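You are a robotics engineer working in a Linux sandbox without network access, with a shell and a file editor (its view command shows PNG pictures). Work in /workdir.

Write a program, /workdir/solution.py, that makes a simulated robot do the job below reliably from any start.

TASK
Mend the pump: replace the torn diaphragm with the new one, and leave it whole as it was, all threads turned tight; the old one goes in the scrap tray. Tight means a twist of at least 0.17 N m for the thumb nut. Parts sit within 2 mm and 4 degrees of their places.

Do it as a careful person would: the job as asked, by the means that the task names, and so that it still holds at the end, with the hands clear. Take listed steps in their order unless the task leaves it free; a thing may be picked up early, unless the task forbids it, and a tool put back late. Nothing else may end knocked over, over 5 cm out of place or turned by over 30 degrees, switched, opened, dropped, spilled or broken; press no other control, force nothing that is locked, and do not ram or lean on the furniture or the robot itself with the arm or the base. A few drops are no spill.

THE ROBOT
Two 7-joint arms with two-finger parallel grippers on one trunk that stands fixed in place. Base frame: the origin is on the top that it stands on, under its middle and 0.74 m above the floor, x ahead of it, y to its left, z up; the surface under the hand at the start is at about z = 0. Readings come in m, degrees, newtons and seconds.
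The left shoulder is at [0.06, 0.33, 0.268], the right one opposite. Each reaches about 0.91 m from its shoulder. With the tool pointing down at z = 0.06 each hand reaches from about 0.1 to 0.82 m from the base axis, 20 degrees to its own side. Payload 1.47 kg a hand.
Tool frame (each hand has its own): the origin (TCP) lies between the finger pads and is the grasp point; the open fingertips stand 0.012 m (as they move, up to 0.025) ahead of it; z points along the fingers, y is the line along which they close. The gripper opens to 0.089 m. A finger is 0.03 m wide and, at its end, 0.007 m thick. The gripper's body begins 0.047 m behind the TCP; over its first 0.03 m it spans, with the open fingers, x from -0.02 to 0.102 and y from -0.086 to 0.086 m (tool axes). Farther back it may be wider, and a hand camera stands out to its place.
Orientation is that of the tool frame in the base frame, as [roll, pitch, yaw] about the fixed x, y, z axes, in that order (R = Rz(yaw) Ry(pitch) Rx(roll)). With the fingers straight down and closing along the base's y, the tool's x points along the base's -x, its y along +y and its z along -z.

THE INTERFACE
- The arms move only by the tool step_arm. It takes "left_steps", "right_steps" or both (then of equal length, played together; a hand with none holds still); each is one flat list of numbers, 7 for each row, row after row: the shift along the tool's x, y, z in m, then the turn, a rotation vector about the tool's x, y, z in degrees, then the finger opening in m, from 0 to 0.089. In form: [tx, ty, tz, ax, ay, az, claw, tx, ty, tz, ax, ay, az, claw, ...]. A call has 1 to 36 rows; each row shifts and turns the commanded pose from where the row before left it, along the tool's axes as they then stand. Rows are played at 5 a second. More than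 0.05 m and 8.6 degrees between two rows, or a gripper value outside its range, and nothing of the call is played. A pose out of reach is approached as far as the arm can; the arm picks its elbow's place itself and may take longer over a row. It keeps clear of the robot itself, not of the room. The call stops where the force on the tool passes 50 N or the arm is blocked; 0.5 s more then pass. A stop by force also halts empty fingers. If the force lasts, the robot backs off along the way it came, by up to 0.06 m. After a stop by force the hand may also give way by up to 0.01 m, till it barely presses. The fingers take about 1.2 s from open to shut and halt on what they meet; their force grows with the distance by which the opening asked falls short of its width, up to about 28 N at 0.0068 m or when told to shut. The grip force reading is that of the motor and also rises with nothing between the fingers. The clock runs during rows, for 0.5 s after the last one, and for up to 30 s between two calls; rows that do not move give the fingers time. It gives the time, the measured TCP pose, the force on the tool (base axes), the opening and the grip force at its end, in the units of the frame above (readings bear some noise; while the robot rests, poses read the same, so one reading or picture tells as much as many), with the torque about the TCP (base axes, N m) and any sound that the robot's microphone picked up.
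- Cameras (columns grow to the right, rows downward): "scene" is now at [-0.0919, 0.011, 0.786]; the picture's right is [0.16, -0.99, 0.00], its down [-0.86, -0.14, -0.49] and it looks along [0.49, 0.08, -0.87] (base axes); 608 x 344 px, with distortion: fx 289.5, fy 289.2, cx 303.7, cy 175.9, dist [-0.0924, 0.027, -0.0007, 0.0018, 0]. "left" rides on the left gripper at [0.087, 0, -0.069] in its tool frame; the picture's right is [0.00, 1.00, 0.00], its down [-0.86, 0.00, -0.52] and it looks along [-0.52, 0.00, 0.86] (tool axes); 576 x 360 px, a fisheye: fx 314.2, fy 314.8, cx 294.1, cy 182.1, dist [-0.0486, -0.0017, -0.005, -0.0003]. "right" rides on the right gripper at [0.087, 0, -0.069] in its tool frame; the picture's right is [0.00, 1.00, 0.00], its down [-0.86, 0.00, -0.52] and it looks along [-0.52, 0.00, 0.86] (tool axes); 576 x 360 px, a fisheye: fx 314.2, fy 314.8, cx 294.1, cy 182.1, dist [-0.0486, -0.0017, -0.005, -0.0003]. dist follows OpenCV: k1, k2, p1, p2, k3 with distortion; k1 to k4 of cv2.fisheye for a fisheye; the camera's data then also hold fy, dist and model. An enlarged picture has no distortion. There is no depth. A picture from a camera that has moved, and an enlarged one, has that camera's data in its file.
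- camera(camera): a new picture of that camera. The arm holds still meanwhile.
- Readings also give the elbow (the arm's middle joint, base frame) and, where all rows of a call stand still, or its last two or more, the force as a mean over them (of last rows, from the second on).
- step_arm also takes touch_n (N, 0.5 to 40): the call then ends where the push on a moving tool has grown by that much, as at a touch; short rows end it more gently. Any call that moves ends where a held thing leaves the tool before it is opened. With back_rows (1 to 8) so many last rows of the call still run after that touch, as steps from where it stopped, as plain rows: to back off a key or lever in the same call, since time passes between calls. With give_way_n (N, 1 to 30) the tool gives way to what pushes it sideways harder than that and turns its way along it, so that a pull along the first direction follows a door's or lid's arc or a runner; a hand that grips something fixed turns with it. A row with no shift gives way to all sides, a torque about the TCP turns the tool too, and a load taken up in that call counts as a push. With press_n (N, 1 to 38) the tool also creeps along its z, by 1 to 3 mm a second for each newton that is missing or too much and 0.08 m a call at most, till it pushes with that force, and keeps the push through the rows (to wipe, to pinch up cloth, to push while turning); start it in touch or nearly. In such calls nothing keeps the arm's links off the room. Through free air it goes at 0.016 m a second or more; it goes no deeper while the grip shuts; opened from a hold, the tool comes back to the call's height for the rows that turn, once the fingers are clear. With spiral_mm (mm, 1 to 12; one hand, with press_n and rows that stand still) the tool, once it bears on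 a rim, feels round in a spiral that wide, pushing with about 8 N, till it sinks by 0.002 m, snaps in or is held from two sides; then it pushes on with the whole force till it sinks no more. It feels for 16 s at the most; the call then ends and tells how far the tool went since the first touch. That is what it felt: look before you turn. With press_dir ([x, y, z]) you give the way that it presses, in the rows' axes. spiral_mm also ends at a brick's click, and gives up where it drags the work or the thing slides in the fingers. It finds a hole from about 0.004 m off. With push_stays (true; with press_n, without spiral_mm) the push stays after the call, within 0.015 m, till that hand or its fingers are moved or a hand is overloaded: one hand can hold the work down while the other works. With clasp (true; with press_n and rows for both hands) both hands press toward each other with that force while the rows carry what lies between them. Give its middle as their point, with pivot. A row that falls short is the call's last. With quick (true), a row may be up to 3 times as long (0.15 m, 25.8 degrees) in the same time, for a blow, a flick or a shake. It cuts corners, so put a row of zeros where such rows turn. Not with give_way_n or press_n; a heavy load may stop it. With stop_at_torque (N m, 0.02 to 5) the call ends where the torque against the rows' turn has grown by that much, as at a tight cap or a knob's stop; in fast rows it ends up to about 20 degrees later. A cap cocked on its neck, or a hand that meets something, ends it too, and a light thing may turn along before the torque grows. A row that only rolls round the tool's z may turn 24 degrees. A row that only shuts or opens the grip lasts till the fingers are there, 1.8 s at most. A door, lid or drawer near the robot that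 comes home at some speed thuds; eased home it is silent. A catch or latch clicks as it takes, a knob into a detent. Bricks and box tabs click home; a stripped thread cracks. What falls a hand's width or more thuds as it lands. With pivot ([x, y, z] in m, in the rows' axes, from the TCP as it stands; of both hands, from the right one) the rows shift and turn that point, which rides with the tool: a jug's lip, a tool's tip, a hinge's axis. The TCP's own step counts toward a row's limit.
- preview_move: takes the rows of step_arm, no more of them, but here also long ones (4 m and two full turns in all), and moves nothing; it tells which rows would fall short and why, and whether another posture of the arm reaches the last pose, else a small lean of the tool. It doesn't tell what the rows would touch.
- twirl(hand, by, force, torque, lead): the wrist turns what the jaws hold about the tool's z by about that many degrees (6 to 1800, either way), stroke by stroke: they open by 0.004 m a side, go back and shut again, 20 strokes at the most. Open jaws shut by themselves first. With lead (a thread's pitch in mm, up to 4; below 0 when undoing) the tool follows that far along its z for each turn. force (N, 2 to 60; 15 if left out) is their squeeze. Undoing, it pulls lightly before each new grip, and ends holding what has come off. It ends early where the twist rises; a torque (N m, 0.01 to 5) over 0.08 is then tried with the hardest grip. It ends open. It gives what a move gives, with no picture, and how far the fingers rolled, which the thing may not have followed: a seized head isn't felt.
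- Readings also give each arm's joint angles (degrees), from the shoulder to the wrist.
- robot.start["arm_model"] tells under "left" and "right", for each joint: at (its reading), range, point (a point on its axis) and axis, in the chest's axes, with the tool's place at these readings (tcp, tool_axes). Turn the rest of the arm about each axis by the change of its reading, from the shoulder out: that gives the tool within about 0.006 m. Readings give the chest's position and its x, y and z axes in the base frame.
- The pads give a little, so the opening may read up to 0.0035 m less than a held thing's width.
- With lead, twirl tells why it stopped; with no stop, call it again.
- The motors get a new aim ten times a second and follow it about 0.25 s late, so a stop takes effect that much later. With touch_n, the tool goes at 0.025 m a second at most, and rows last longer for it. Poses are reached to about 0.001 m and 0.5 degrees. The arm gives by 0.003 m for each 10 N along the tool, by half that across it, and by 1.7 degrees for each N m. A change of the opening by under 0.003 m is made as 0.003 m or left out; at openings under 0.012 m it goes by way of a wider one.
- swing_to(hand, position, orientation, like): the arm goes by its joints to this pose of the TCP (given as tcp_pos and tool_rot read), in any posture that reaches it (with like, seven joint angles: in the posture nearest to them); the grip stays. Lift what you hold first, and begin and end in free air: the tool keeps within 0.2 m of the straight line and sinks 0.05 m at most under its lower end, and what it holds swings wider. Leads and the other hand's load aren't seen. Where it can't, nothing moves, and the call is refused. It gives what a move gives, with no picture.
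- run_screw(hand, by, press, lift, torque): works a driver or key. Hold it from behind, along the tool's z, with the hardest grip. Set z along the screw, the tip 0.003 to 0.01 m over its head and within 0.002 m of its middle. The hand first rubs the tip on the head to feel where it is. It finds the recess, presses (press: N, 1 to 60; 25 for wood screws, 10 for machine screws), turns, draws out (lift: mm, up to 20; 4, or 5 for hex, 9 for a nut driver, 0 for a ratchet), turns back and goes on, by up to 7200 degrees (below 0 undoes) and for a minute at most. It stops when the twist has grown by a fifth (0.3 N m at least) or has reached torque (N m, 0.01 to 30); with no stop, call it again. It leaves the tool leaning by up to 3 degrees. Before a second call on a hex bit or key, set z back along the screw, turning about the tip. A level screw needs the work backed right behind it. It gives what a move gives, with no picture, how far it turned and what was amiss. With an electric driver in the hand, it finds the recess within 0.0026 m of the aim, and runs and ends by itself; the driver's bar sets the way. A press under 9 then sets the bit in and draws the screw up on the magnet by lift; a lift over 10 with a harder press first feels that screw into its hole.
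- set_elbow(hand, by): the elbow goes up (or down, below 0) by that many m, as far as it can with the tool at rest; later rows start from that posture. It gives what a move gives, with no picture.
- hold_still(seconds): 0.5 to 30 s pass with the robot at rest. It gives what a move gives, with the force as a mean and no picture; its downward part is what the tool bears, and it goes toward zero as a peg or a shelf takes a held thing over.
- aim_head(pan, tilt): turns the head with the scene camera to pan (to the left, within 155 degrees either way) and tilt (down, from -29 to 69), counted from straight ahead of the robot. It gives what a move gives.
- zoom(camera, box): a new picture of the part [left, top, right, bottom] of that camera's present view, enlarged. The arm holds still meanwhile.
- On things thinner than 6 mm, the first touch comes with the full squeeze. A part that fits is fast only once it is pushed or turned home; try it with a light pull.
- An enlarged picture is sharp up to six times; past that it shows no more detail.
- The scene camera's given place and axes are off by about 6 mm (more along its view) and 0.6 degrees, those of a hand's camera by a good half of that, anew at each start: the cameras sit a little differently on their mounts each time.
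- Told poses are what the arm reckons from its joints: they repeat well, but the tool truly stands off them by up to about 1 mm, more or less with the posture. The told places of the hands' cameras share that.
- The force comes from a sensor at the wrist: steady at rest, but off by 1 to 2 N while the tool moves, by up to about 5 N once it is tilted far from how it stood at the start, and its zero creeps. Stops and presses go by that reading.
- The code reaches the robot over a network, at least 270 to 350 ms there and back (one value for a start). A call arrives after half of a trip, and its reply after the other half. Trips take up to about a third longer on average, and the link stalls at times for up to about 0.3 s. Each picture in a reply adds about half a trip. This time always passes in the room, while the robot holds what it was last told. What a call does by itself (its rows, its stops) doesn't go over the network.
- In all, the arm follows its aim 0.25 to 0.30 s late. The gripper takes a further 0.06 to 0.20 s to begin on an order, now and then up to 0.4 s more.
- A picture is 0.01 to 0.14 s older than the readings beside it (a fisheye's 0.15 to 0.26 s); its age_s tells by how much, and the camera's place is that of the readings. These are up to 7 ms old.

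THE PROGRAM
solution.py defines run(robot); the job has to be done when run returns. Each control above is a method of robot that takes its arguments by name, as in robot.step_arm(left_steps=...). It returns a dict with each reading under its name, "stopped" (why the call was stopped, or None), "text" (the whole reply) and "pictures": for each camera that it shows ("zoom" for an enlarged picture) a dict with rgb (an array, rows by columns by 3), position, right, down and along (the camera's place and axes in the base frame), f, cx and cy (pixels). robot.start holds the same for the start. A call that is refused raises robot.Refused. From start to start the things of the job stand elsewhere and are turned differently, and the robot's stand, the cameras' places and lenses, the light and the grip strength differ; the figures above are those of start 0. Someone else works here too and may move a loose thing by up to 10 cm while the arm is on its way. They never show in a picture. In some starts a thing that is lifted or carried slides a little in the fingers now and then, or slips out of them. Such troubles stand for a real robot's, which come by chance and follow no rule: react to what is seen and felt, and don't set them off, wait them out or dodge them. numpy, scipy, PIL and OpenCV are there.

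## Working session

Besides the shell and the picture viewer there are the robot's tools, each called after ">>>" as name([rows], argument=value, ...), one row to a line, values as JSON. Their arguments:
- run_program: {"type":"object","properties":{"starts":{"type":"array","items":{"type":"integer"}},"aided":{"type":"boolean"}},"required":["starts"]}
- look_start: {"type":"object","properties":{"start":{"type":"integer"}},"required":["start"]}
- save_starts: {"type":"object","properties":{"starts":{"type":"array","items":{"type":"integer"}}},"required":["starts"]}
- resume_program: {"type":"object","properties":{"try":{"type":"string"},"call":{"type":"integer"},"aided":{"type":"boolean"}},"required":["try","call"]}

Start 0 reads:
clock: 0.0
left_tcp_pos: [0.3554, 0.1645, 0.3849]
left_tool_rot: [-180.0, 0.0, -180.0]
left_wrist_force: [0.1, -0.1, -0.1]
left_wrist_torque: [0.01, 0.02, 0.0]
left_finger_gap: 0.0888
left_grasp_force: 0.1
left_joint angles: [60.6, -28.6, -22.4, 115.5, -10.5, 91.2, -139.4]
left_elbow: [0.0301, 0.4249, 0.5492]
right_tcp_pos: [0.3577, -0.1592, 0.3701]
right_tool_rot: [-180.0, 0.0, -180.0]
right_wrist_force: [-0.1, 0.1, -0.1]
right_wrist_torque: [-0.01, -0.02, 0.0]
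right_finger_gap: 0.0888
right_grasp_force: 0.0
right_joint angles: [60.8, -28.3, -22.6, 117.8, -10.5, 88.6, -139.1]
right_elbow: [0.0309, -0.424, 0.549]
chest position: [-0.0001, -0.0, 0.2679]
chest axes: [[1.0, 0.0, 0.0], [0.0, 1.0, 0.0], [0.0, 0.0, 1.0]]
head pan, tilt: [9.2, 60.4]
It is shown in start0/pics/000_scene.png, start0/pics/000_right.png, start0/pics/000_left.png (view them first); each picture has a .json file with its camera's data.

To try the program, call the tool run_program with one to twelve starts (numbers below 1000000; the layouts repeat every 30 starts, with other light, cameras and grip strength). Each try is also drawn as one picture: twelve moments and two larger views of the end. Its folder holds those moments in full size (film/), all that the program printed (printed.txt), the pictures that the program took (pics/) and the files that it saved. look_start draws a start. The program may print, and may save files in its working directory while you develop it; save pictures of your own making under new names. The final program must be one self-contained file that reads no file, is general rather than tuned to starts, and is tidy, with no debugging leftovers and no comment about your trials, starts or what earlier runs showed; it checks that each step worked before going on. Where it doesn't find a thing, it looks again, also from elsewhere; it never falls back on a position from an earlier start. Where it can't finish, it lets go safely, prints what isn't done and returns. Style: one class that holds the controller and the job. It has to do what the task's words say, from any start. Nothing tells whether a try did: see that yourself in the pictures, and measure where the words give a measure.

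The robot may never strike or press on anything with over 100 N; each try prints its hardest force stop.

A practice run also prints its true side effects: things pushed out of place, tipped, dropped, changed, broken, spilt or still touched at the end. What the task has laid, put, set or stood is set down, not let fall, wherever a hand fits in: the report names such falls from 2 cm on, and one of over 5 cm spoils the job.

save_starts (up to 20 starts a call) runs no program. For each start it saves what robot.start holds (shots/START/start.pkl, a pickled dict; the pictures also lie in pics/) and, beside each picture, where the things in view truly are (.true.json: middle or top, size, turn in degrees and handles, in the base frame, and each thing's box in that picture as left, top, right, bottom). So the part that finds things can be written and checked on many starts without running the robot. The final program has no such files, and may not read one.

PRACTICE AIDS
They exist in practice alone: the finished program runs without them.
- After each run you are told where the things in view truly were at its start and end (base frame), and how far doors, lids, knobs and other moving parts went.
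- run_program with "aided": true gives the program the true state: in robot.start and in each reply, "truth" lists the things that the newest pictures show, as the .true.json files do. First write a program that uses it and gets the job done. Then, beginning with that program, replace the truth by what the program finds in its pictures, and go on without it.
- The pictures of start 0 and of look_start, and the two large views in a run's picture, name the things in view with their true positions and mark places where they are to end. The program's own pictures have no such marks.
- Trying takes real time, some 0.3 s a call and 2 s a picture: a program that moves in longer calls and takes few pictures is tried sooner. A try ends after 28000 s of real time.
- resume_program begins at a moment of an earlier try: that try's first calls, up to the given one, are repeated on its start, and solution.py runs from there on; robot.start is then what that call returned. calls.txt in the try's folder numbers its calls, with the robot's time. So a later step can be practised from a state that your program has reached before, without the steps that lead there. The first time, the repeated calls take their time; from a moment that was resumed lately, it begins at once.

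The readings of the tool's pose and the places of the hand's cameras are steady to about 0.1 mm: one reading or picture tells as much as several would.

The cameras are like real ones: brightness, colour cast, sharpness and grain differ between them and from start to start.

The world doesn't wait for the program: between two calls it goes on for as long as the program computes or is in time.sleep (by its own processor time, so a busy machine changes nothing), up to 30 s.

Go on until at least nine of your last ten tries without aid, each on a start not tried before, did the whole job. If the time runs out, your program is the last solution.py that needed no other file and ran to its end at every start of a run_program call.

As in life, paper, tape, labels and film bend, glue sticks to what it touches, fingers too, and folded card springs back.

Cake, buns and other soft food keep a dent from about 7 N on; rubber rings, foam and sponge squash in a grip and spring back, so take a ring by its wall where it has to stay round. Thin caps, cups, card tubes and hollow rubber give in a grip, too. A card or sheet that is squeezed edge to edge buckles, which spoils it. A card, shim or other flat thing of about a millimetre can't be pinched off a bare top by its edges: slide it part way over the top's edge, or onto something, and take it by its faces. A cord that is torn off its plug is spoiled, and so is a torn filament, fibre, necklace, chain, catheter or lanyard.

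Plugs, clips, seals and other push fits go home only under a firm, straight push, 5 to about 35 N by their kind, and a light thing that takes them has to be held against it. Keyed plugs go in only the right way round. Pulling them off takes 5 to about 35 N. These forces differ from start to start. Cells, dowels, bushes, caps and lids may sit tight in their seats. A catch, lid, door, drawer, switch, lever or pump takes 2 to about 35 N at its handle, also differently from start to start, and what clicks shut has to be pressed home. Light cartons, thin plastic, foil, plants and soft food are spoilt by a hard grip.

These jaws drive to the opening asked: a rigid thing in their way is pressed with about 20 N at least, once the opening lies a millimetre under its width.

```bash
cd /workdir; ls -laR . | head -60; cat start0/pics/*.json; python3 -c "import cv2, numpy, scipy; print(cv2.__version__, numpy.__version__, scipy.__version__)"; nproc; free -g
```

```text
.:
total 16
drwxr-xr-x  4 agent agent 4096 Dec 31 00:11 .
drwxr-xr-x 22 root  root  4096 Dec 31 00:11 ..
drwxr-xr-x  2 agent agent 4096 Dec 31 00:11 pics
drwxr-xr-x  3 agent agent 4096 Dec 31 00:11 start0

./pics:
total 8
drwxr-xr-x 2 agent agent 4096 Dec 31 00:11 .
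drwxr-xr-x 4 agent agent 4096 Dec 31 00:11 ..

./start0:
total 12
drwxr-xr-x 3 agent agent 4096 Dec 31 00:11 .
drwxr-xr-x 4 agent agent 4096 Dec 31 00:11 ..
drwxr-xr-x 2 agent agent 4096 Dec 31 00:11 pics

./start0/pics:
total 928
drwxr-xr-x 2 agent agent   4096 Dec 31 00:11 .
drwxr-xr-x 3 agent agent   4096 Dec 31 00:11 ..
-rw-r--r-- 1 agent agent    274 Jan  1  1970 000_left.json
-rw-r--r-- 1 agent agent 278720 Jan  1  1970 000_left.png
-rw-r--r-- 1 agent agent    276 Jan  1  1970 000_right.json
-rw-r--r-- 1 agent agent 326561 Jan  1  1970 000_right.png
-rw-r--r-- 1 agent agent    275 Jan  1  1970 000_scene.json
-rw-r--r-- 1 agent agent 317986 Jan  1  1970 000_scene.png
{"position": [0.2692, 0.1643, 0.4553], "right": [-0.0016, 1.0, -0.0021], "down": [0.8555, 0.0025, 0.5177], "along": [0.5177, -0.001, -0.8555], "f": 314.2, "cx": 294.1, "cy": 182.1, "fy": 314.8, "dist": [-0.0486, -0.0017, -0.005, -0.0003], "model": "fisheye", "age_s": 0.258}{"position": [0.2716, -0.1591, 0.4389], "right": [-0.0016, 1.0, -0.0024], "down": [0.8555, 0.0025, 0.5178], "along": [0.5178, -0.0011, -0.8555], "f": 314.2, "cx": 294.1, "cy": 182.1, "fy": 314.8, "dist": [-0.0486, -0.0017, -0.005, -0.0003], "model": "fisheye", "age_s": 0.227}{"position": [-0.0919, 0.011, 0.786], "right": [0.1597, -0.9872, 0.0], "down": [-0.8585, -0.1389, -0.4937], "along": [0.4874, 0.0789, -0.8696], "f": 289.5, "cx": 303.7, "cy": 175.9, "fy": 289.2, "dist": [-0.0924, 0.027, -0.0007, 0.0018, 0], "model": "radial", "age_s": 0.027}4.12.0 2.3.5 1.16.1
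2
               total        used        free      shared  buff/cache   available
Mem:               3           0           3           0           0           3
Swap:              0           0           0
```

View /workdir/start0/pics/000_scene.png

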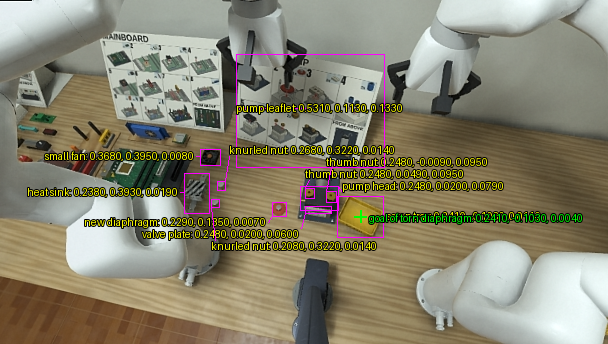

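View /workdir/start0/pics/000_right.png

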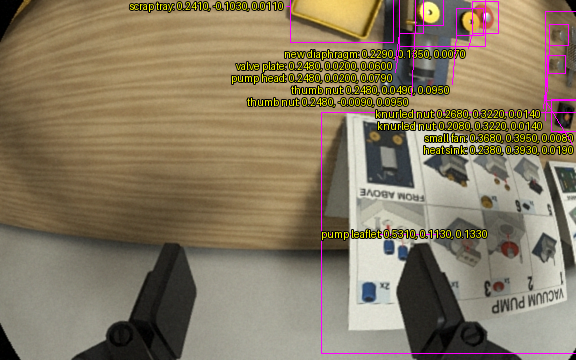

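View /workdir/start0/pics/000_left.png

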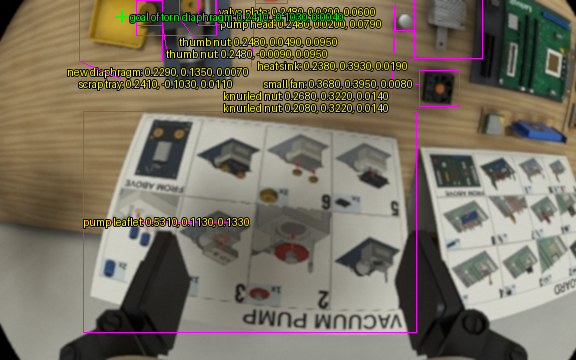

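>>> save_starts(starts=[0,1,2,3,4,5,6,7,8,9,10,11,12,13,14,15,16,17,18,19])

```text
shots/0: start.pkl, pics/000_scene.true.json, pics/000_right.true.json, pics/000_left.true.json
shots/1: start.pkl, pics/000_scene.true.json, pics/000_right.true.json, pics/000_left.true.json
shots/2: start.pkl, pics/000_scene.true.json, pics/000_right.true.json, pics/000_left.true.json
shots/3: start.pkl, pics/000_scene.true.json, pics/000_right.true.json, pics/000_left.true.json
shots/4: start.pkl, pics/000_scene.true.json, pics/000_right.true.json, pics/000_left.true.json
shots/5: start.pkl, pics/000_scene.true.json, pics/000_right.true.json, pics/000_left.true.json
shots/6: start.pkl, pics/000_scene.true.json, pics/000_right.true.json, pics/000_left.true.json
shots/7: start.pkl, pics/000_scene.true.json, pics/000_right.true.json, pics/000_left.true.json
shots/8: start.pkl, pics/000_scene.true.json, pics/000_right.true.json, pics/000_left.true.json
shots/9: start.pkl, pics/000_scene.true.json, pics/000_right.true.json, pics/000_left.true.json
shots/10: start.pkl, pics/000_scene.true.json, pics/000_right.true.json, pics/000_left.true.json
shots/11: start.pkl, pics/000_scene.true.json, pics/000_right.true.json, pics/000_left.true.json
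shots/12: start.pkl, pics/000_scene.true.json, pics/000_right.true.json, pics/000_left.true.json
shots/13: start.pkl, pics/000_scene.true.json, pics/000_right.true.json, pics/000_left.true.json
shots/14: start.pkl, pics/000_scene.true.json, pics/000_right.true.json, pics/000_left.true.json
shots/15: start.pkl, pics/000_scene.true.json, pics/000_right.true.json, pics/000_left.true.json
shots/16: start.pkl, pics/000_scene.true.json, pics/000_right.true.json, pics/000_left.true.json
shots/17: start.pkl, pics/000_scene.true.json, pics/000_right.true.json, pics/000_left.true.json
shots/18: start.pkl, pics/000_scene.true.json, pics/000_right.true.json, pics/000_left.true.json
shots/19: start.pkl, pics/000_scene.true.json, pics/000_right.true.json, pics/000_left.true.json
```

```bash
cd /workdir; ls shots/0/pics; cat shots/0/pics/000_scene.true.json; echo; python3 -c "
import pickle
d=pickle.load(open('shots/0/start.pkl','rb'))
for k,v in d.items():
    if k=='pictures':
        for c,p in v.items():
            print(c,{kk:(vv if kk!='rgb' else vv.shape) for kk,vv in p.items()})
    else: print(k,repr(v))
"
```

```text
000_left.json
000_left.png
000_left.true.json
000_right.json
000_right.png
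000_right.true.json
000_scene.json
000_scene.png
000_scene.true.json
{"time_s": 0.0, "things": [{"name": "new diaphragm", "centre": [0.229, 0.135, 0.007], "size": [0.042, 0.042, 0.014], "yaw": -72.0, "tilt": 0, "foot_top_z": [0.0, 0.014], "box": [272, 202, 286, 216]}, {"name": "valve plate", "centre": [0.248, 0.02, 0.06], "size": [0.074, 0.054, 0.02], "yaw": -90.0, "tilt": 0, "foot_top_z": [0.05, 0.07], "box": [305, 206, 331, 213]}, {"name": "pump head", "centre": [0.248, 0.02, 0.079], "size": [0.1, 0.054, 0.018], "yaw": -90.0, "tilt": 0, "foot_top_z": [0.07, 0.088], "box": [300, 186, 338, 210]}, {"name": "thumb nut", "centre": [0.248, 0.049, 0.095], "size": [0.025, 0.025, 0.015], "yaw": -90.0, "tilt": 0, "foot_top_z": [0.088, 0.103], "box": [305, 188, 314, 198]}, {"name": "thumb nut", "centre": [0.248, -0.009, 0.095], "size": [0.025, 0.025, 0.015], "yaw": -90.0, "tilt": 0, "foot_top_z": [0.088, 0.103], "box": [326, 191, 336, 202]}, {"name": "scrap tray", "top": [0.241, -0.103, 0.004], "size": [0.1, 0.076], "yaw": -109.0}, {"name": "pump leaflet", "centre": [0.531, 0.113, 0.133], "size": [0.42, 0.193, 0.265], "yaw": -97.0, "tilt": 0, "foot_top_z": [0.0, 0.265], "box": [236, 54, 384, 167]}, {"name": "scrap tray", "centre": [0.241, -0.103, 0.011], "size": [0.11, 0.085, 0.022], "yaw": -109.0, "tilt": 0, "foot_top_z": [0.0, 0.022], "box": [337, 196, 383, 237]}, {"name": "knurled nut", "centre": [0.268, 0.322, 0.014], "size": [0.02, 0.02, 0.028], "yaw": -90.0, "tilt": 0, "foot_top_z": [0.0, 0.028], "box": [217, 181, 225, 190]}, {"name": "knurled nut", "centre": [0.208, 0.322, 0.014], "size": [0.02, 0.02, 0.028], "yaw": -90.0, "tilt": 0, "foot_top_z": [0.0, 0.028], "box": [211, 199, 219, 207]}, {"name": "small fan", "centre": [0.368, 0.395, 0.008], "size": [0.05, 0.05, 0.015],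 "yaw": -90.0, "tilt": 0, "foot_top_z": [0.0, 0.015], "box": [200, 149, 220, 165]}, {"name": "heat sink", "centre": [0.238, 0.393, 0.019], "size": [0.054, 0.134, 0.038], "yaw": -90.0, "tilt": 0, "foot_top_z": [0.0, 0.038], "box": [184, 173, 209, 213]}]}
stopped None
text 'clock: 0.0\nleft_tcp_pos: [0.3554, 0.1645, 0.3849]\nleft_tool_rot: [-180.0, 0.0, -180.0]\nleft_wrist_force: [0.1, -0.1, -0.1]\nleft_wrist_torque: [0.01, 0.02, 0.0]\nleft_finger_gap: 0.0888\nleft_grasp_force: 0.1\nleft_joint angles: [60.6, -28.6, -22.4, 115.5, -10.5, 91.2, -139.4]\nleft_elbow: [0.0301, 0.4249, 0.5492]\nright_tcp_pos: [0.3577, -0.1592, 0.3701]\nright_tool_rot: [-180.0, 0.0, -180.0]\nright_wrist_force: [-0.1, 0.1, -0.1]\nright_wrist_torque: [-0.01, -0.02, 0.0]\nright_finger_gap: 0.0888\nright_grasp_force: 0.0\nright_joint angles: [60.8, -28.3, -22.6, 117.8, -10.5, 88.6, -139.1]\nright_elbow: [0.0309, -0.424, 0.549]\nchest position: [-0.0001, -0.0, 0.2679]\nchest axes: [[1.0, 0.0, 0.0], [0.0, 1.0, 0.0], [0.0, 0.0, 1.0]]\nhead pan, tilt: [9.2, 60.4]'
clock 0.0
left_tcp_pos [0.3554, 0.1645, 0.3849]
left_tool_rot [-180.0, 0.0, -180.0]
left_wrist_force [0.1, -0.1, -0.1]
left_wrist_torque [0.01, 0.02, 0.0]
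left_finger_gap 0.0888
left_grasp_force 0.1
left_joint angles [60.6, -28.6, -22.4, 115.5, -10.5, 91.2, -139.4]
left_elbow [0.0301, 0.4249, 0.5492]
right_tcp_pos [0.3577, -0.1592, 0.3701]
right_tool_rot [-180.0, 0.0, -180.0]
right_wrist_force [-0.1, 0.1, -0.1]
right_wrist_torque [-0.01, -0.02, 0.0]
right_finger_gap 0.0888
right_grasp_force 0.0
right_joint angles [60.8, -28.3, -22.6, 117.8, -10.5, 88.6, -139.1]
right_elbow [0.0309, -0.424, 0.549]
chest position [-0.0001, -0.0, 0.2679]
chest axes [[1.0, 0.0, 0.0], [0.0, 1.0, 0.0], [0.0, 0.0, 1.0]]
head pan, tilt [9.2, 60.4]
scene {'position': array([-0.0919,  0.011 ,  0.786 ]), 'right': array([ 0.1597, -0.9872,  0.    ]), 'down': array([-0.8585, -0.1389, -0.4937]), 'along': array([ 0.4874,  0.0789, -0.8696]), 'f': 289.5, 'cx': 303.7, 'cy': 175.9, 'fy': 289.2, 'dist': array([-0.0924,  0.027 , -0.0007,  0.0018,  0.    ]), 'model': 'radial', 'age_s': 0.027, 'rgb': (344, 608, 3)}
right {'position': array([ 0.2716, -0.1591,  0.4389]), 'right': array([-0.0016,  1.    , -0.0024]), 'down': array([0.8555, 0.0025, 0.5178]), 'along': array([ 0.5178, -0.0011, -0.8555]), 'f': 314.2, 'cx': 294.1, 'cy': 182.1, 'fy': 314.8, 'dist': array([-0.0486, -0.0017, -0.005 , -0.0003]), 'model': 'fisheye', 'age_s': 0.227, 'rgb': (360, 576, 3)}
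left {'position': array([0.2692, 0.1643, 0.4553]), 'right': array([-0.0016,  1.    , -0.0021]), 'down': array([0.8555, 0.0025, 0.5177]), 'along': array([ 0.5177, -0.001 , -0.8555]), 'f': 314.2, 'cx': 294.1, 'cy': 182.1, 'fy': 314.8, 'dist': array([-0.0486, -0.0017, -0.005 , -0.0003]), 'model': 'fisheye', 'age_s': 0.258, 'rgb': (360, 576, 3)}
arm_model {'left': {'at': [60.64, -28.6, -22.36, 115.53, -10.5, 91.19, -139.43], 'range': [[-175.0, 175.0], [-116.0, 118.0], [-175.0, 175.0], [-3.0, 181.0], [-175.0, 175.0], [-95.0, 178.0], [-175.0, 175.0]], 'point': [[0.06, 0.33, 0.0], [0.06, 0.33, 0.0], [-0.0088, 0.4523, 0.2573], [0.0295, 0.4249, 0.2805], [0.2977, 0.214, 0.3639], [0.2977, 0.214, 0.3639], [0.3554, 0.1646, 0.2669]], 'axis': [[0.0, 0.0, -1.0], [0.8716, 0.4903, 0.0], [0.2347, -0.4172, -0.878], [0.6423, 0.7445, -0.1821], [-0.7596, 0.6501, -0.021], [0.6502, 0.7597, 0.0001], [-0.0003, 0.0001, 1.0]], 'slides': [False, False, False, False, False, False, False], 'tcp': [0.3555, 0.1646, 0.1171], 'tool_axes': [[-1.0, -0.0002, -0.0003], [-0.0002, 1.0, -0.0001], [0.0003, -0.0001, -1.0]]}, 'right': {'at': [60.83, -28.27, -22.63, 117.82, -10.54, 88.58, -139.07], 'range': [[-175.0, 175.0], [-116.0, 118.0], [-175.0, 175.0], [-3.0, 181.0], [-175.0, 175.0], [-95.0, 178.0], [-175.0, 175.0]], 'point': [[0.06, -0.33, 0.0], [0.06, -0.33, 0.0], [-0.0076, -0.4512, 0.2581], [0.0308, -0.4238, 0.281], [0.3001, -0.2089, 0.3489], [0.3001, -0.2089, 0.3489], [0.3576, -0.1591, 0.2519]], 'axis': [[0.0, 0.0, 1.0], [-0.8732, 0.4873, 0.0], [-0.2308, -0.4136, 0.8807], [-0.6409, 0.7457, 0.1823], [0.7552, 0.655, -0.0244], [-0.6552, 0.7555, -0.0006], [0.0007, -0.0003, -1.0]], 'slides': [False, False, False, False, False, False, False], 'tcp': [0.3577, -0.1592, 0.1021], 'tool_axes': [[-1.0, -0.0002, -0.0007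], [-0.0002, 1.0, -0.0003], [0.0007, -0.0003, -1.0]]}}
```

>>> save_starts(starts=[20,21,22,23,24,25,26,27,28,29])

```text
shots/20: start.pkl, pics/000_scene.true.json, pics/000_right.true.json, pics/000_left.true.json
shots/21: start.pkl, pics/000_scene.true.json, pics/000_right.true.json, pics/000_left.true.json
shots/22: start.pkl, pics/000_scene.true.json, pics/000_right.true.json, pics/000_left.true.json
shots/23: start.pkl, pics/000_scene.true.json, pics/000_right.true.json, pics/000_left.true.json
shots/24: start.pkl, pics/000_scene.true.json, pics/000_right.true.json, pics/000_left.true.json
shots/25: start.pkl, pics/000_scene.true.json, pics/000_right.true.json, pics/000_left.true.json
shots/26: start.pkl, pics/000_scene.true.json, pics/000_right.true.json, pics/000_left.true.json
shots/27: start.pkl, pics/000_scene.true.json, pics/000_right.true.json, pics/000_left.true.json
shots/28: start.pkl, pics/000_scene.true.json, pics/000_right.true.json, pics/000_left.true.json
shots/29: start.pkl, pics/000_scene.true.json, pics/000_right.true.json, pics/000_left.true.json
```

```bash
cd /workdir; cat > summ.py <<'E'
import json,pickle,glob,os
for s in range(30):
    if not os.path.exists(f'shots/{s}'): continue
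    th={}
    for c in ['scene','left','right']:
        for t in json.load(open(f'shots/{s}/pics/000_{c}.true.json'))['things']:
            key=(t['name'],tuple(t.get('centre',t.get('top'))))
            th[key]=t
    d=pickle.load(open(f'shots/{s}/start.pkl','rb'))
    print('==',s,d['left_tcp_pos'],d['right_tcp_pos'],d['head pan, tilt'],d['chest position'])
    for k,t in th.items():
        if 'top' in t: continue
        print('   ',t['name'],t['centre'],t['size'],t['yaw'],t.get('foot_top_z'))
E
python3 summ.py | head -250
```

```text
== 0 [0.3554, 0.1645, 0.3849] [0.3577, -0.1592, 0.3701] [9.2, 60.4] [-0.0001, -0.0, 0.2679]
    new diaphragm [0.229, 0.135, 0.007] [0.042, 0.042, 0.014] -72.0 [0.0, 0.014]
    valve plate [0.248, 0.02, 0.06] [0.074, 0.054, 0.02] -90.0 [0.05, 0.07]
    pump head [0.248, 0.02, 0.079] [0.1, 0.054, 0.018] -90.0 [0.07, 0.088]
    thumb nut [0.248, 0.049, 0.095] [0.025, 0.025, 0.015] -90.0 [0.088, 0.103]
    thumb nut [0.248, -0.009, 0.095] [0.025, 0.025, 0.015] -90.0 [0.088, 0.103]
    pump leaflet [0.531, 0.113, 0.133] [0.42, 0.193, 0.265] -97.0 [0.0, 0.265]
    scrap tray [0.241, -0.103, 0.011] [0.11, 0.085, 0.022] -109.0 [0.0, 0.022]
    knurled nut [0.268, 0.322, 0.014] [0.02, 0.02, 0.028] -90.0 [0.0, 0.028]
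    knurled nut [0.208, 0.322, 0.014] [0.02, 0.02, 0.028] -90.0 [0.0, 0.028]
    small fan [0.368, 0.395, 0.008] [0.05, 0.05, 0.015] -90.0 [0.0, 0.015]
    heat sink [0.238, 0.393, 0.019] [0.054, 0.134, 0.038] -90.0 [0.0, 0.038]
== 1 [0.376, 0.109, 0.3003] [0.3249, -0.2187, 0.3886] [3.5, 62.1] [0.0001, 0.0001, 0.2679]
    new diaphragm [0.247, 0.15, 0.007] [0.042, 0.042, 0.014] -39.0 [0.0, 0.014]
    valve plate [0.298, -0.03, 0.06] [0.074, 0.054, 0.02] -90.0 [0.05, 0.07]
    pump head [0.298, -0.03, 0.079] [0.1, 0.054, 0.018] -90.0 [0.07, 0.088]
    thumb nut [0.298, -0.001, 0.095] [0.025, 0.025, 0.015] -90.0 [0.088, 0.103]
    thumb nut [0.298, -0.059, 0.095] [0.025, 0.025, 0.015] -90.0 [0.088, 0.103]
    knurled nut [0.318, 0.272, 0.014] [0.02, 0.02, 0.028] -90.0 [0.0, 0.028]
    knurled nut [0.258, 0.272, 0.014] [0.02, 0.02, 0.028] -90.0 [0.0, 0.028]
    pump leaflet [0.599, -0.084, 0.133] [0.42, 0.193, 0.265] -96.0 [0.0, 0.265]
    heat sink [0.288, 0.343, 0.019] [0.054, 0.134, 0.038] -90.0 [0.0, 0.038]
    small fan [0.418, 0.345, 0.008] [0.05, 0.05, 0.015] -90.0 [0.0, 0.015]
    scrap tray [0.368, -0.175, 0.011] [0.11, 0.085, 0.022] -90.0 [0.0, 0.022]
== 2 [0.4891, 0.3859, 0.2827] [0.38, -0.0937, 0.3744] [6.7, 64.4] [0.0002, -0.0, 0.2681]
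    new diaphragm [0.187, 0.179, 0.007] [0.042, 0.042, 0.014] -161.0 [0.0, 0.014]
    valve plate [0.248, 0.07, 0.06] [0.074, 0.054, 0.02] -90.0 [0.05, 0.07]
    pump head [0.248, 0.07, 0.079] [0.1, 0.054, 0.018] -90.0 [0.07, 0.088]
    thumb nut [0.248, 0.099, 0.095] [0.025, 0.025, 0.015] -90.0 [0.088, 0.103]
    thumb nut [0.248, 0.041, 0.095] [0.025, 0.025, 0.015] -90.0 [0.088, 0.103]
    small fan [0.368, 0.445, 0.008] [0.05, 0.05, 0.015] -90.0 [0.0, 0.015]
    processor [0.418, 0.569, 0.021] [0.04, 0.04, 0.006] -90.0 [0.018, 0.024]
    mainboard leaflet [0.572, 0.64, 0.133] [0.42, 0.193, 0.265] -90.0 [0.0, 0.265]
    knurled nut [0.268, 0.372, 0.014] [0.02, 0.02, 0.028] -90.0 [0.0, 0.028]
    pump leaflet [0.522, 0.091, 0.133] [0.42, 0.193, 0.265] -87.0 [0.0, 0.265]
    heat sink [0.238, 0.443, 0.019] [0.054, 0.134, 0.038] -90.0 [0.0, 0.038]
    graphics card [0.412, 0.673, 0.04] [0.136, 0.016, 0.068] -90.0 [0.006, 0.074]
    knurled nut [0.208, 0.372, 0.014] [0.02, 0.02, 0.028] -90.0 [0.0, 0.028]
    scrap tray [0.238, -0.05, 0.011] [0.11, 0.085, 0.022] 22.0 [0.0, 0.022]
    mainboard test stand [0.258, 0.64, 0.021] [0.27, 0.19, 0.043] -90.0 [0.0, 0.043]
== 3 [0.4659, 0.2547, 0.2833] [0.4176, -0.2006, 0.2952] [-11.8, 60.0] [0.0001, -0.0001, 0.268]
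    new diaphragm [0.333, 0.149, 0.007] [0.042, 0.042, 0.014] -132.0 [0.0, 0.014]
    valve plate [0.248, 0.02, 0.06] [0.074, 0.054, 0.02] -90.0 [0.05, 0.07]
    pump head [0.248, 0.02, 0.079] [0.1, 0.054, 0.018] -90.0 [0.07, 0.088]
    thumb nut [0.248, 0.049, 0.095] [0.025, 0.025, 0.015] -90.0 [0.088, 0.103]
    thumb nut [0.248, -0.009, 0.095] [0.025, 0.025, 0.015] -90.0 [0.088, 0.103]
    pump leaflet [0.497, 0.128, 0.133] [0.42, 0.193, 0.265] -91.0 [0.0, 0.265]
    scrap tray [0.318, -0.125, 0.011] [0.11, 0.085, 0.022] -90.0 [0.0, 0.022]
    small fan [0.368, 0.395, 0.008] [0.05, 0.05, 0.015] -90.0 [0.0, 0.015]
    knurled nut [0.268, 0.322, 0.014] [0.02, 0.02, 0.028] -90.0 [0.0, 0.028]
    processor [0.418, 0.519, 0.021] [0.04, 0.04, 0.006] -90.0 [0.018, 0.024]
    knurled nut [0.208, 0.322, 0.014] [0.02, 0.02, 0.028] -90.0 [0.0, 0.028]
    heat sink [0.238, 0.393, 0.019] [0.054, 0.134, 0.038] -90.0 [0.0, 0.038]
    mainboard leaflet [0.571, 0.59, 0.133] [0.42, 0.193, 0.265] -90.0 [0.0, 0.265]
    graphics card [0.412, 0.623, 0.04] [0.136, 0.016, 0.068] -90.0 [0.006, 0.074]
== 4 [0.3672, 0.2818, 0.3683] [0.3894, -0.0461, 0.3278] [2.5, 62.7] [-0.0, 0.0, 0.2681]
    new diaphragm [0.234, 0.255, 0.007] [0.042, 0.042, 0.014] 70.0 [0.0, 0.014]
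    valve plate [0.298, 0.07, 0.06] [0.074, 0.054, 0.02] -90.0 [0.05, 0.07]
    pump head [0.298, 0.07, 0.079] [0.1, 0.054, 0.018] -90.0 [0.07, 0.088]
    thumb nut [0.298, 0.099, 0.095] [0.025, 0.025, 0.015] -90.0 [0.088, 0.103]
    thumb nut [0.298, 0.041, 0.095] [0.025, 0.025, 0.015] -90.0 [0.088, 0.103]
    scrap tray [0.261, -0.049, 0.011] [0.11, 0.085, 0.022] 75.0 [0.0, 0.022]
    pump leaflet [0.584, 0.143, 0.133] [0.42, 0.193, 0.265] -91.0 [0.0, 0.265]
    knurled nut [0.318, 0.372, 0.014] [0.02, 0.02, 0.028] -90.0 [0.0, 0.028]
    knurled nut [0.258, 0.372, 0.014] [0.02, 0.02, 0.028] -90.0 [0.0, 0.028]
    heat sink [0.288, 0.443, 0.019] [0.054, 0.134, 0.038] -90.0 [0.0, 0.038]
    small fan [0.418, 0.445, 0.008] [0.05, 0.05, 0.015] -90.0 [0.0, 0.015]
== 5 [0.3705, 0.1281, 0.3043] [0.3493, -0.1769, 0.3461] [-4.5, 63.2] [-0.0, -0.0, 0.2681]
    new diaphragm [0.042, 0.136, 0.007] [0.042, 0.042, 0.014] -87.0 [0.0, 0.014]
    valve plate [0.248, -0.03, 0.06] [0.074, 0.054, 0.02] -90.0 [0.05, 0.07]
    pump head [0.248, -0.03, 0.079] [0.1, 0.054, 0.018] -90.0 [0.07, 0.088]
    thumb nut [0.248, -0.001, 0.095] [0.025, 0.025, 0.015] -90.0 [0.088, 0.103]
    thumb nut [0.248, -0.059, 0.095] [0.025, 0.025, 0.015] -90.0 [0.088, 0.103]
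    pump leaflet [0.525, -0.08, 0.133] [0.42, 0.193, 0.265] -80.0 [0.0, 0.265]
    knurled nut [0.268, 0.272, 0.014] [0.02, 0.02, 0.028] -90.0 [0.0, 0.028]
    knurled nut [0.208, 0.272, 0.014] [0.02, 0.02, 0.028] -90.0 [0.0, 0.028]
    scrap tray [0.225, -0.142, 0.011] [0.11, 0.085, 0.022] 168.0 [0.0, 0.022]
    small fan [0.368, 0.345, 0.008] [0.05, 0.05, 0.015] -90.0 [0.0, 0.015]
    heat sink [0.238, 0.343, 0.019] [0.054, 0.134, 0.038] -90.0 [0.0, 0.038]
    processor [0.418, 0.469, 0.021] [0.04, 0.04, 0.006] -90.0 [0.018, 0.024]
== 6 [0.3192, 0.0271, 0.3887] [0.338, -0.3157, 0.3826] [-23.4, 64.8] [0.0001, 0.0, 0.2681]
    new diaphragm [0.185, -0.118, 0.007] [0.042, 0.042, 0.014] 110.0 [0.0, 0.014]
    valve plate [0.248, -0.03, 0.06] [0.074, 0.054, 0.02] -90.0 [0.05, 0.07]
    pump head [0.248, -0.03, 0.079] [0.1, 0.054, 0.018] -90.0 [0.07, 0.088]
    thumb nut [0.248, -0.001, 0.095] [0.025, 0.025, 0.015] -90.0 [0.088, 0.103]
    thumb nut [0.248, -0.059, 0.095] [0.025, 0.025, 0.015] -90.0 [0.088, 0.103]
    pump leaflet [0.531, 0.038, 0.133] [0.42, 0.193, 0.265] -80.0 [0.0, 0.265]
    scrap tray [0.318, -0.175, 0.011] [0.11, 0.085, 0.022] -90.0 [0.0, 0.022]
    knurled nut [0.268, 0.272, 0.014] [0.02, 0.02, 0.028] -90.0 [0.0, 0.028]
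== 7 [0.4285, 0.1735, 0.3068] [0.3745, -0.1152, 0.3819] [-11.4, 63.3] [-0.0001, -0.0001, 0.268]
    new diaphragm [0.179, 0.132, 0.007] [0.042, 0.042, 0.014] 12.0 [0.0, 0.014]
    valve plate [0.298, 0.02, 0.06] [0.074, 0.054, 0.02] -90.0 [0.05, 0.07]
    pump head [0.298, 0.02, 0.079] [0.1, 0.054, 0.018] -90.0 [0.07, 0.088]
    thumb nut [0.298, 0.049, 0.095] [0.025, 0.025, 0.015] -90.0 [0.088, 0.103]
    thumb nut [0.298, -0.009, 0.095] [0.025, 0.025, 0.015] -90.0 [0.088, 0.103]
    pump leaflet [0.572, -0.005, 0.133] [0.42, 0.193, 0.265] -103.0 [0.0, 0.265]
    knurled nut [0.318, 0.322, 0.014] [0.02, 0.02, 0.028] -90.0 [0.0, 0.028]
    knurled nut [0.258, 0.322, 0.014] [0.02, 0.02, 0.028] -90.0 [0.0, 0.028]
    small fan [0.418, 0.395, 0.008] [0.05, 0.05, 0.015] -90.0 [0.0, 0.015]
    scrap tray [0.368, -0.125, 0.011] [0.11, 0.085, 0.022] -90.0 [0.0, 0.022]
    heat sink [0.288, 0.393, 0.019] [0.054, 0.134, 0.038] -90.0 [0.0, 0.038]
== 8 [0.3503, 0.1766, 0.3292] [0.358, -0.1598, 0.3213] [-6.1, 62.9] [-0.0003, 0.0002, 0.268]
    new diaphragm [0.311, 0.158, 0.007] [0.042, 0.042, 0.014] -119.0 [0.0, 0.014]
    valve plate [0.248, 0.02, 0.06] [0.074, 0.054, 0.02] -90.0 [0.05, 0.07]
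    pump head [0.248, 0.02, 0.079] [0.1, 0.054, 0.018] -90.0 [0.07, 0.088]
    thumb nut [0.248, 0.049, 0.095] [0.025, 0.025, 0.015] -90.0 [0.088, 0.103]
    thumb nut [0.248, -0.009, 0.095] [0.025, 0.025, 0.015] -90.0 [0.088, 0.103]
    scrap tray [0.318, -0.125, 0.011] [0.11, 0.085, 0.022] -90.0 [0.0, 0.022]
    pump leaflet [0.514, 0.022, 0.133] [0.42, 0.193, 0.265] -100.0 [0.0, 0.265]
    knurled nut [0.268, 0.322, 0.014] [0.02, 0.02, 0.028] -90.0 [0.0, 0.028]
    knurled nut [0.208, 0.322, 0.014] [0.02, 0.02, 0.028] -90.0 [0.0, 0.028]
    small fan [0.368, 0.395, 0.008] [0.05, 0.05, 0.015] -90.0 [0.0, 0.015]
    heat sink [0.238, 0.393, 0.019] [0.054, 0.134, 0.038] -90.0 [0.0, 0.038]
== 9 [0.3907, -0.0284, 0.3132] [0.3774, -0.5064, 0.3795] [-17.3, 62.5] [0.0002, 0.0001, 0.2681]
    new diaphragm [0.157, -0.184, 0.007] [0.042, 0.042, 0.014] -77.0 [0.0, 0.014]
    valve plate [0.298, -0.13, 0.06] [0.074, 0.054, 0.02] -90.0 [0.05, 0.07]
    pump head [0.298, -0.13, 0.079] [0.1, 0.054, 0.018] -90.0 [0.07, 0.088]
    thumb nut [0.298, -0.101, 0.095] [0.025, 0.025, 0.015] -90.0 [0.088, 0.103]
    thumb nut [0.298, -0.159, 0.095] [0.025, 0.025, 0.015] -90.0 [0.088, 0.103]
    pump leaflet [0.567, -0.209, 0.133] [0.42, 0.193, 0.265] -93.0 [0.0, 0.265]
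    knurled nut [0.318, 0.172, 0.014] [0.02, 0.02, 0.028] -90.0 [0.0, 0.028]
    knurled nut [0.258, 0.172, 0.014] [0.02, 0.02, 0.028] -90.0 [0.0, 0.028]
    scrap tray [0.368, -0.275, 0.011] [0.11, 0.085, 0.022] -90.0 [0.0, 0.022]
    small fan [0.418, 0.245, 0.008] [0.05, 0.05, 0.015] -90.0 [0.0, 0.015]
    heat sink [0.288, 0.243, 0.019] [0.054, 0.134, 0.038] -90.0 [0.0, 0.038]
== 10 [0.3172, 0.0448, 0.3885] [0.3814, -0.2623, 0.305] [4.8, 61.6] [0.0001, 0.0001, 0.268]
    new diaphragm [0.293, 0.128, 0.007] [0.042, 0.042, 0.014] -47.0 [0.0, 0.014]
    valve plate [0.298, -0.08, 0.06] [0.074, 0.054, 0.02] -90.0 [0.05, 0.07]
    pump head [0.298, -0.08, 0.079] [0.1, 0.054, 0.018] -90.0 [0.07, 0.088]
    thumb nut [0.298, -0.051, 0.095] [0.025, 0.025, 0.015] -90.0 [0.088, 0.103]
    thumb nut [0.298, -0.109, 0.095] [0.025, 0.025, 0.015] -90.0 [0.088, 0.103]
    scrap tray [0.368, -0.225, 0.011] [0.11, 0.085, 0.022] -90.0 [0.0, 0.022]
    pump leaflet [0.598, -0.009, 0.133] [0.42, 0.193, 0.265] -92.0 [0.0, 0.265]
    knurled nut [0.318, 0.222, 0.014] [0.02, 0.02, 0.028] -90.0 [0.0, 0.028]
    knurled nut [0.258, 0.222, 0.014] [0.02, 0.02, 0.028] -90.0 [0.0, 0.028]
    heat sink [0.288, 0.293, 0.019] [0.054, 0.134, 0.038] -90.0 [0.0, 0.038]
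== 11 [0.3759, 0.1096, 0.3528] [0.4076, -0.2192, 0.3152] [-0.7, 59.4] [-0.0, -0.0001, 0.2677]
    new diaphragm [0.218, 0.161, 0.007] [0.042, 0.042, 0.014] 177.0 [0.0, 0.014]
    valve plate [0.248, -0.03, 0.06] [0.074, 0.054, 0.02] -90.0 [0.05, 0.07]
    pump head [0.248, -0.03, 0.079] [0.1, 0.054, 0.018] -90.0 [0.07, 0.088]
    thumb nut [0.248, -0.001, 0.095] [0.025, 0.025, 0.015] -90.0 [0.088, 0.103]
    thumb nut [0.248, -0.059, 0.095] [0.025, 0.025, 0.015] -90.0 [0.088, 0.103]
    pump leaflet [0.563, -0.125, 0.133] [0.42, 0.193, 0.265] -91.0 [0.0, 0.265]
    scrap tray [0.318, -0.175, 0.011] [0.11, 0.085, 0.022] -90.0 [0.0, 0.022]
    knurled nut [0.268, 0.272, 0.014] [0.02, 0.02, 0.028] -90.0 [0.0, 0.028]
    knurled nut [0.208, 0.272, 0.014] [0.02, 0.02, 0.028] -90.0 [0.0, 0.028]
    small fan [0.368, 0.345, 0.008] [0.05, 0.05, 0.015] -90.0 [0.0, 0.015]
    heat sink [0.238, 0.343, 0.019] [0.054, 0.134, 0.038] -90.0 [0.0, 0.038]
== 12 [0.3913, -0.0139, 0.3826] [0.35, -0.303, 0.3692] [-10.3, 66.2] [-0.0001, 0.0001, 0.2681]
    new diaphragm [0.147, -0.024, 0.007] [0.042, 0.042, 0.014] 39.0 [0.0, 0.014]
    valve plate [0.248, -0.08, 0.06] [0.074, 0.054, 0.02] -90.0 [0.05, 0.07]
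    pump head [0.248, -0.08, 0.079] [0.1, 0.054, 0.018] -90.0 [0.07, 0.088]
    thumb nut [0.248, -0.051, 0.095] [0.025, 0.025, 0.015] -90.0 [0.088, 0.103]
    thumb nut [0.248, -0.109, 0.095] [0.025, 0.025, 0.015] -90.0 [0.088, 0.103]
    pump leaflet [0.549, -0.138, 0.133] [0.42, 0.193, 0.265] -90.0 [0.0, 0.265]
    scrap tray [0.318, -0.225, 0.011] [0.11, 0.085, 0.022] -90.0 [0.0, 0.022]
== 13 [0.3786, 0.099, 0.3572] [0.4018, -0.2292, 0.2852] [-9.5, 58.0] [0.0001, 0.0, 0.268]
    new diaphragm [0.329, 0.095, 0.007] [0.042, 0.042, 0.014] 42.0 [0.0, 0.014]
    valve plate [0.298, -0.03, 0.06] [0.074, 0.054, 0.02] -90.0 [0.05, 0.07]
    pump head [0.298, -0.03, 0.079] [0.1, 0.054, 0.018] -90.0 [0.07, 0.088]
    thumb nut [0.298, -0.001, 0.095] [0.025, 0.025, 0.015] -90.0 [0.088, 0.103]
    thumb nut [0.298, -0.059, 0.095] [0.025, 0.025, 0.015] -90.0 [0.088, 0.103]
    scrap tray [0.368, -0.175, 0.011] [0.11, 0.085, 0.022] -90.0 [0.0, 0.022]
    pump leaflet [0.555, 0.037, 0.133] [0.42, 0.193, 0.265] -87.0 [0.0, 0.265]
    knurled nut [0.318, 0.272, 0.014] [0.02, 0.02, 0.028] -90.0 [0.0, 0.028]
    knurled nut [0.258, 0.272, 0.014] [0.02, 0.02, 0.028] -90.0 [0.0, 0.028]
    heat sink [0.288, 0.343, 0.019] [0.054, 0.134, 0.038] -90.0 [0.0, 0.038]
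    small fan [0.418, 0.345, 0.008] [0.05, 0.05, 0.015] -90.0 [0.0, 0.015]
== 14 [0.3862, 0.0651, 0.339] [0.3715, -0.2758, 0.3425] [0.6, 64.7] [0.0001, 0.0002, 0.268]
    new diaphragm [0.341, 0.071, 0.007] [0.042, 0.042, 0.014] 82.0 [0.0, 0.014]
    valve plate [0.298, -0.08, 0.06] [0.074, 0.054, 0.02] -90.0 [0.05, 0.07]
    pump head [0.298, -0.08, 0.079] [0.1, 0.054, 0.018] -90.0 [0.07, 0.088]
    thumb nut [0.298, -0.051, 0.095] [0.025, 0.025, 0.015] -90.0 [0.088, 0.103]
    thumb nut [0.298, -0.109, 0.095] [0.025, 0.025, 0.015] -90.0 [0.088, 0.103]
    pump leaflet [0.564, -0.061, 0.133] [0.42, 0.193, 0.265] -80.0 [0.0, 0.265]
    knurled nut [0.318, 0.222, 0.014] [0.02, 0.02, 0.028] -90.0 [0.0, 0.028]
    knurled nut [0.258, 0.222, 0.014] [0.02, 0.02, 0.028] -90.0 [0.0, 0.028]
    scrap tray [0.188, 0.022, 0.011] [0.11, 0.085, 0.022] -159.0 [0.0, 0.022]
    small fan [0.418, 0.295, 0.008] [0.05, 0.05, 0.015] -90.0 [0.0, 0.015]
    heat sink [0.288, 0.293, 0.019] [0.054, 0.134, 0.038] -90.0 [0.0, 0.038]
== 15 [0.4035, 0.2268, 0.3272] [0.4353, -0.159, 0.2823] [-9.4, 62.4] [-0.0, 0.0001, 0.2682]
    new diaphragm [0.271, -0.058, 0.007] [0.042, 0.042, 0.014] -147.0 [0.0, 0.014]
    valve plate [0.298, 0.07, 0.06] [0.074, 0.054, 0.02] -90.0 [0.05, 0.07]
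    pump head [0.298, 0.07, 0.079] [0.1, 0.054, 0.018] -90.0 [0.07, 0.088]
    thumb nut [0.298, 0.099, 0.095] [0.025, 0.025, 0.015] -90.0 [0.088, 0.103]
    thumb nut [0.298, 0.041, 0.095] [0.025, 0.025, 0.015] -90.0 [0.088, 0.103]
    scrap tray [0.368, -0.075, 0.011] [0.11, 0.085, 0.022] -90.0 [0.0, 0.022]
    pump leaflet [0.57, 0.038, 0.133] [0.42, 0.193, 0.265] -96.0 [0.0, 0.265]
    knurled nut [0.318, 0.372, 0.014] [0.02, 0.02, 0.028] -90.0 [0.0, 0.028]
    knurled nut [0.258, 0.372, 0.014] [0.02, 0.02, 0.028] -90.0 [0.0, 0.028]
    small fan [0.418, 0.445, 0.008] [0.05, 0.05, 0.015] -90.0 [0.0, 0.015]
    heat sink [0.288, 0.443, 0.019] [0.054, 0.134, 0.038] -90.0 [0.0, 0.038]
== 16 [0.392, 0.2456, 0.2948] [0.3742, -0.1146, 0.3209] [13.0, 60.3] [0.0, -0.0, 0.2678]
    new diaphragm [0.399, 0.211, 0.007] [0.042, 0.042, 0.014] 34.0 [0.0, 0.014]
    valve plate [0.298, 0.07, 0.06] [0.074, 0.054, 0.02] -90.0 [0.05, 0.07]
    pump head [0.298, 0.07, 0.079] [0.1, 0.054, 0.018] -90.0 [0.07, 0.088]
    thumb nut [0.298, 0.099, 0.095] [0.025, 0.025, 0.015] -90.0 [0.088, 0.103]
    thumb nut [0.298, 0.041, 0.095] [0.025, 0.025, 0.015] -90.0 [0.088, 0.103]
    knurled nut [0.318, 0.372, 0.014] [0.02, 0.02, 0.028] -90.0 [0.0, 0.028]
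    scrap tray [0.368, -0.075, 0.011] [0.11, 0.085, 0.022] -90.0 [0.0, 0.022]
    knurled nut [0.258, 0.372, 0.014] [0.02, 0.02, 0.028] -90.0 [0.0, 0.028]
    pump leaflet [0.591, -0.007, 0.133] [0.42, 0.193, 0.265] -93.0 [0.0, 0.265]
    small fan [0.418, 0.445, 0.008] [0.05, 0.05, 0.015] -90.0 [0.0, 0.015]
    heat sink [0.288, 0.443, 0.019] [0.054, 0.134, 0.038] -90.0 [0.0, 0.038]
    processor [0.468, 0.569, 0.021] [0.04, 0.04, 0.006] -90.0 [0.018, 0.024]
== 17 [0.3902, -0.0348, 0.2887] [0.3749, -0.4414, 0.3832] [-10.1, 65.9] [0.0, -0.0001, 0.2682]
    new diaphragm [0.1, -0.072, 0.007] [0.042, 0.042, 0.014] -80.0 [0.0, 0.014]
    valve plate [0.248, -0.13, 0.06] [0.074, 0.054, 0.02] -90.0 [0.05, 0.07]
    pump head [0.248, -0.13, 0.079] [0.1, 0.054, 0.018] -90.0 [0.07, 0.088]
    thumb nut [0.248, -0.101, 0.095] [0.025, 0.025, 0.015] -90.0 [0.088, 0.103]
    thumb nut [0.248, -0.159, 0.095] [0.025, 0.025, 0.015] -90.0 [0.088, 0.103]
    pump leaflet [0.529, -0.248, 0.133] [0.42, 0.193, 0.265] -101.0 [0.0, 0.265]
    knurled nut [0.268, 0.172, 0.014] [0.02, 0.02, 0.028] -90.0 [0.0, 0.028]
    knurled nut [0.208, 0.172, 0.014] [0.02, 0.02, 0.028] -90.0 [0.0, 0.028]
    scrap tray [0.244, -0.255, 0.011] [0.11, 0.085, 0.022] -166.0 [0.0, 0.022]
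    small fan [0.368, 0.245, 0.008] [0.05, 0.05, 0.015] -90.0 [0.0, 0.015]
    heat sink [0.238, 0.243, 0.019] [0.054, 0.134, 0.038] -90.0 [0.0, 0.038]
== 18 [0.3779, 0.1043, 0.3065] [0.3461, -0.184, 0.3471] [-15.1, 61.2] [-0.0, 0.0, 0.2679]
    new diaphragm [0.213, -0.161, 0.007] [0.042, 0.042, 0.014] 25.0 [0.0, 0.014]
    valve plate [0.248, -0.03, 0.06] [0.074, 0.054, 0.02] -90.0 [0.05, 0.07]
    pump head [0.248, -0.03, 0.079] [0.1, 0.054, 0.018] -90.0 [0.07, 0.088]
    thumb nut [0.248, -0.001, 0.095] [0.025, 0.025, 0.015] -90.0 [0.088, 0.103]
    thumb nut [0.248, -0.059, 0.095] [0.025, 0.025, 0.015] -90.0 [0.088, 0.103]
    pump leaflet [0.547, 0.02, 0.133] [0.42, 0.193, 0.265] -95.0 [0.0, 0.265]
    knurled nut [0.268, 0.272, 0.014] [0.02, 0.02, 0.028] -90.0 [0.0, 0.028]
    scrap tray [0.164, 0.054, 0.011] [0.11, 0.085, 0.022] -120.0 [0.0, 0.022]
    knurled nut [0.208, 0.272, 0.014] [0.02, 0.02, 0.028] -90.0 [0.0, 0.028]
    small fan [0.368, 0.345, 0.008] [0.05, 0.05, 0.015] -90.0 [0.0, 0.015]
    heat sink [0.238, 0.343, 0.019] [0.054, 0.134, 0.038] -90.0 [0.0, 0.038]
== 19 [0.3495, 0.1769, 0.3798] [0.433, -0.1634, 0.2884] [-3.9, 63.4] [0.0001, -0.0, 0.2681]
    new diaphragm [0.076, 0.121, 0.007] [0.042, 0.042, 0.014] -94.0 [0.0, 0.014]
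    valve plate [0.248, 0.02, 0.06] [0.074, 0.054, 0.02] -90.0 [0.05, 0.07]
    pump head [0.248, 0.02, 0.079] [0.1, 0.054, 0.018] -90.0 [0.07, 0.088]
    thumb nut [0.248, 0.049, 0.095] [0.025, 0.025, 0.015] -90.0 [0.088, 0.103]
    thumb nut [0.248, -0.009, 0.095] [0.025, 0.025, 0.015] -90.0 [0.088, 0.103]
    pump leaflet [0.487, 0.029, 0.133] [0.42, 0.193, 0.265] -90.0 [0.0, 0.265]
    scrap tray [0.318, -0.125, 0.011] [0.11, 0.085, 0.022] -90.0 [0.0, 0.022]
    knurled nut [0.268, 0.322, 0.014] [0.02, 0.02, 0.028] -90.0 [0.0, 0.028]
    knurled nut [0.208, 0.322, 0.014] [0.02, 0.02, 0.028] -90.0 [0.0, 0.028]
    small fan [0.368, 0.395, 0.008] [0.05, 0.05, 0.015] -90.0 [0.0, 0.015]
    heat sink [0.238, 0.393, 0.019] [0.054, 0.134, 0.038] -90.0 [0.0, 0.038]
== 20 [0.4514, 0.1014, 0.2799] [0.4404, -0.3652, 0.3151] [-11.2, 62.7] [-0.0, 0.0001, 0.268]
    new diaphragm [0.268, 0.155, 0.007] [0.042, 0.042, 0.014] 166.0 [0.0, 0.014]
    valve plate [0.298, -0.08, 0.06] [0.074, 0.054, 0.02] -90.0 [0.05, 0.07]
    pump head [0.298, -0.08, 0.079] [0.1, 0.054, 0.018] -90.0 [0.07, 0.088]
    thumb nut [0.298, -0.051, 0.095] [0.025, 0.025, 0.015] -90.0 [0.088, 0.103]
    thumb nut [0.298, -0.109, 0.095] [0.025, 0.025, 0.015] -90.0 [0.088, 0.103]
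    pump leaflet [0.569, -0.094, 0.133] [0.42, 0.193, 0.265] -96.0 [0.0, 0.265]
    knurled nut [0.318, 0.222, 0.014] [0.02, 0.02, 0.028] -90.0 [0.0, 0.028]
    small fan [0.418, 0.295, 0.008] [0.05, 0.05, 0.015] -90.0 [0.0, 0.015]
```

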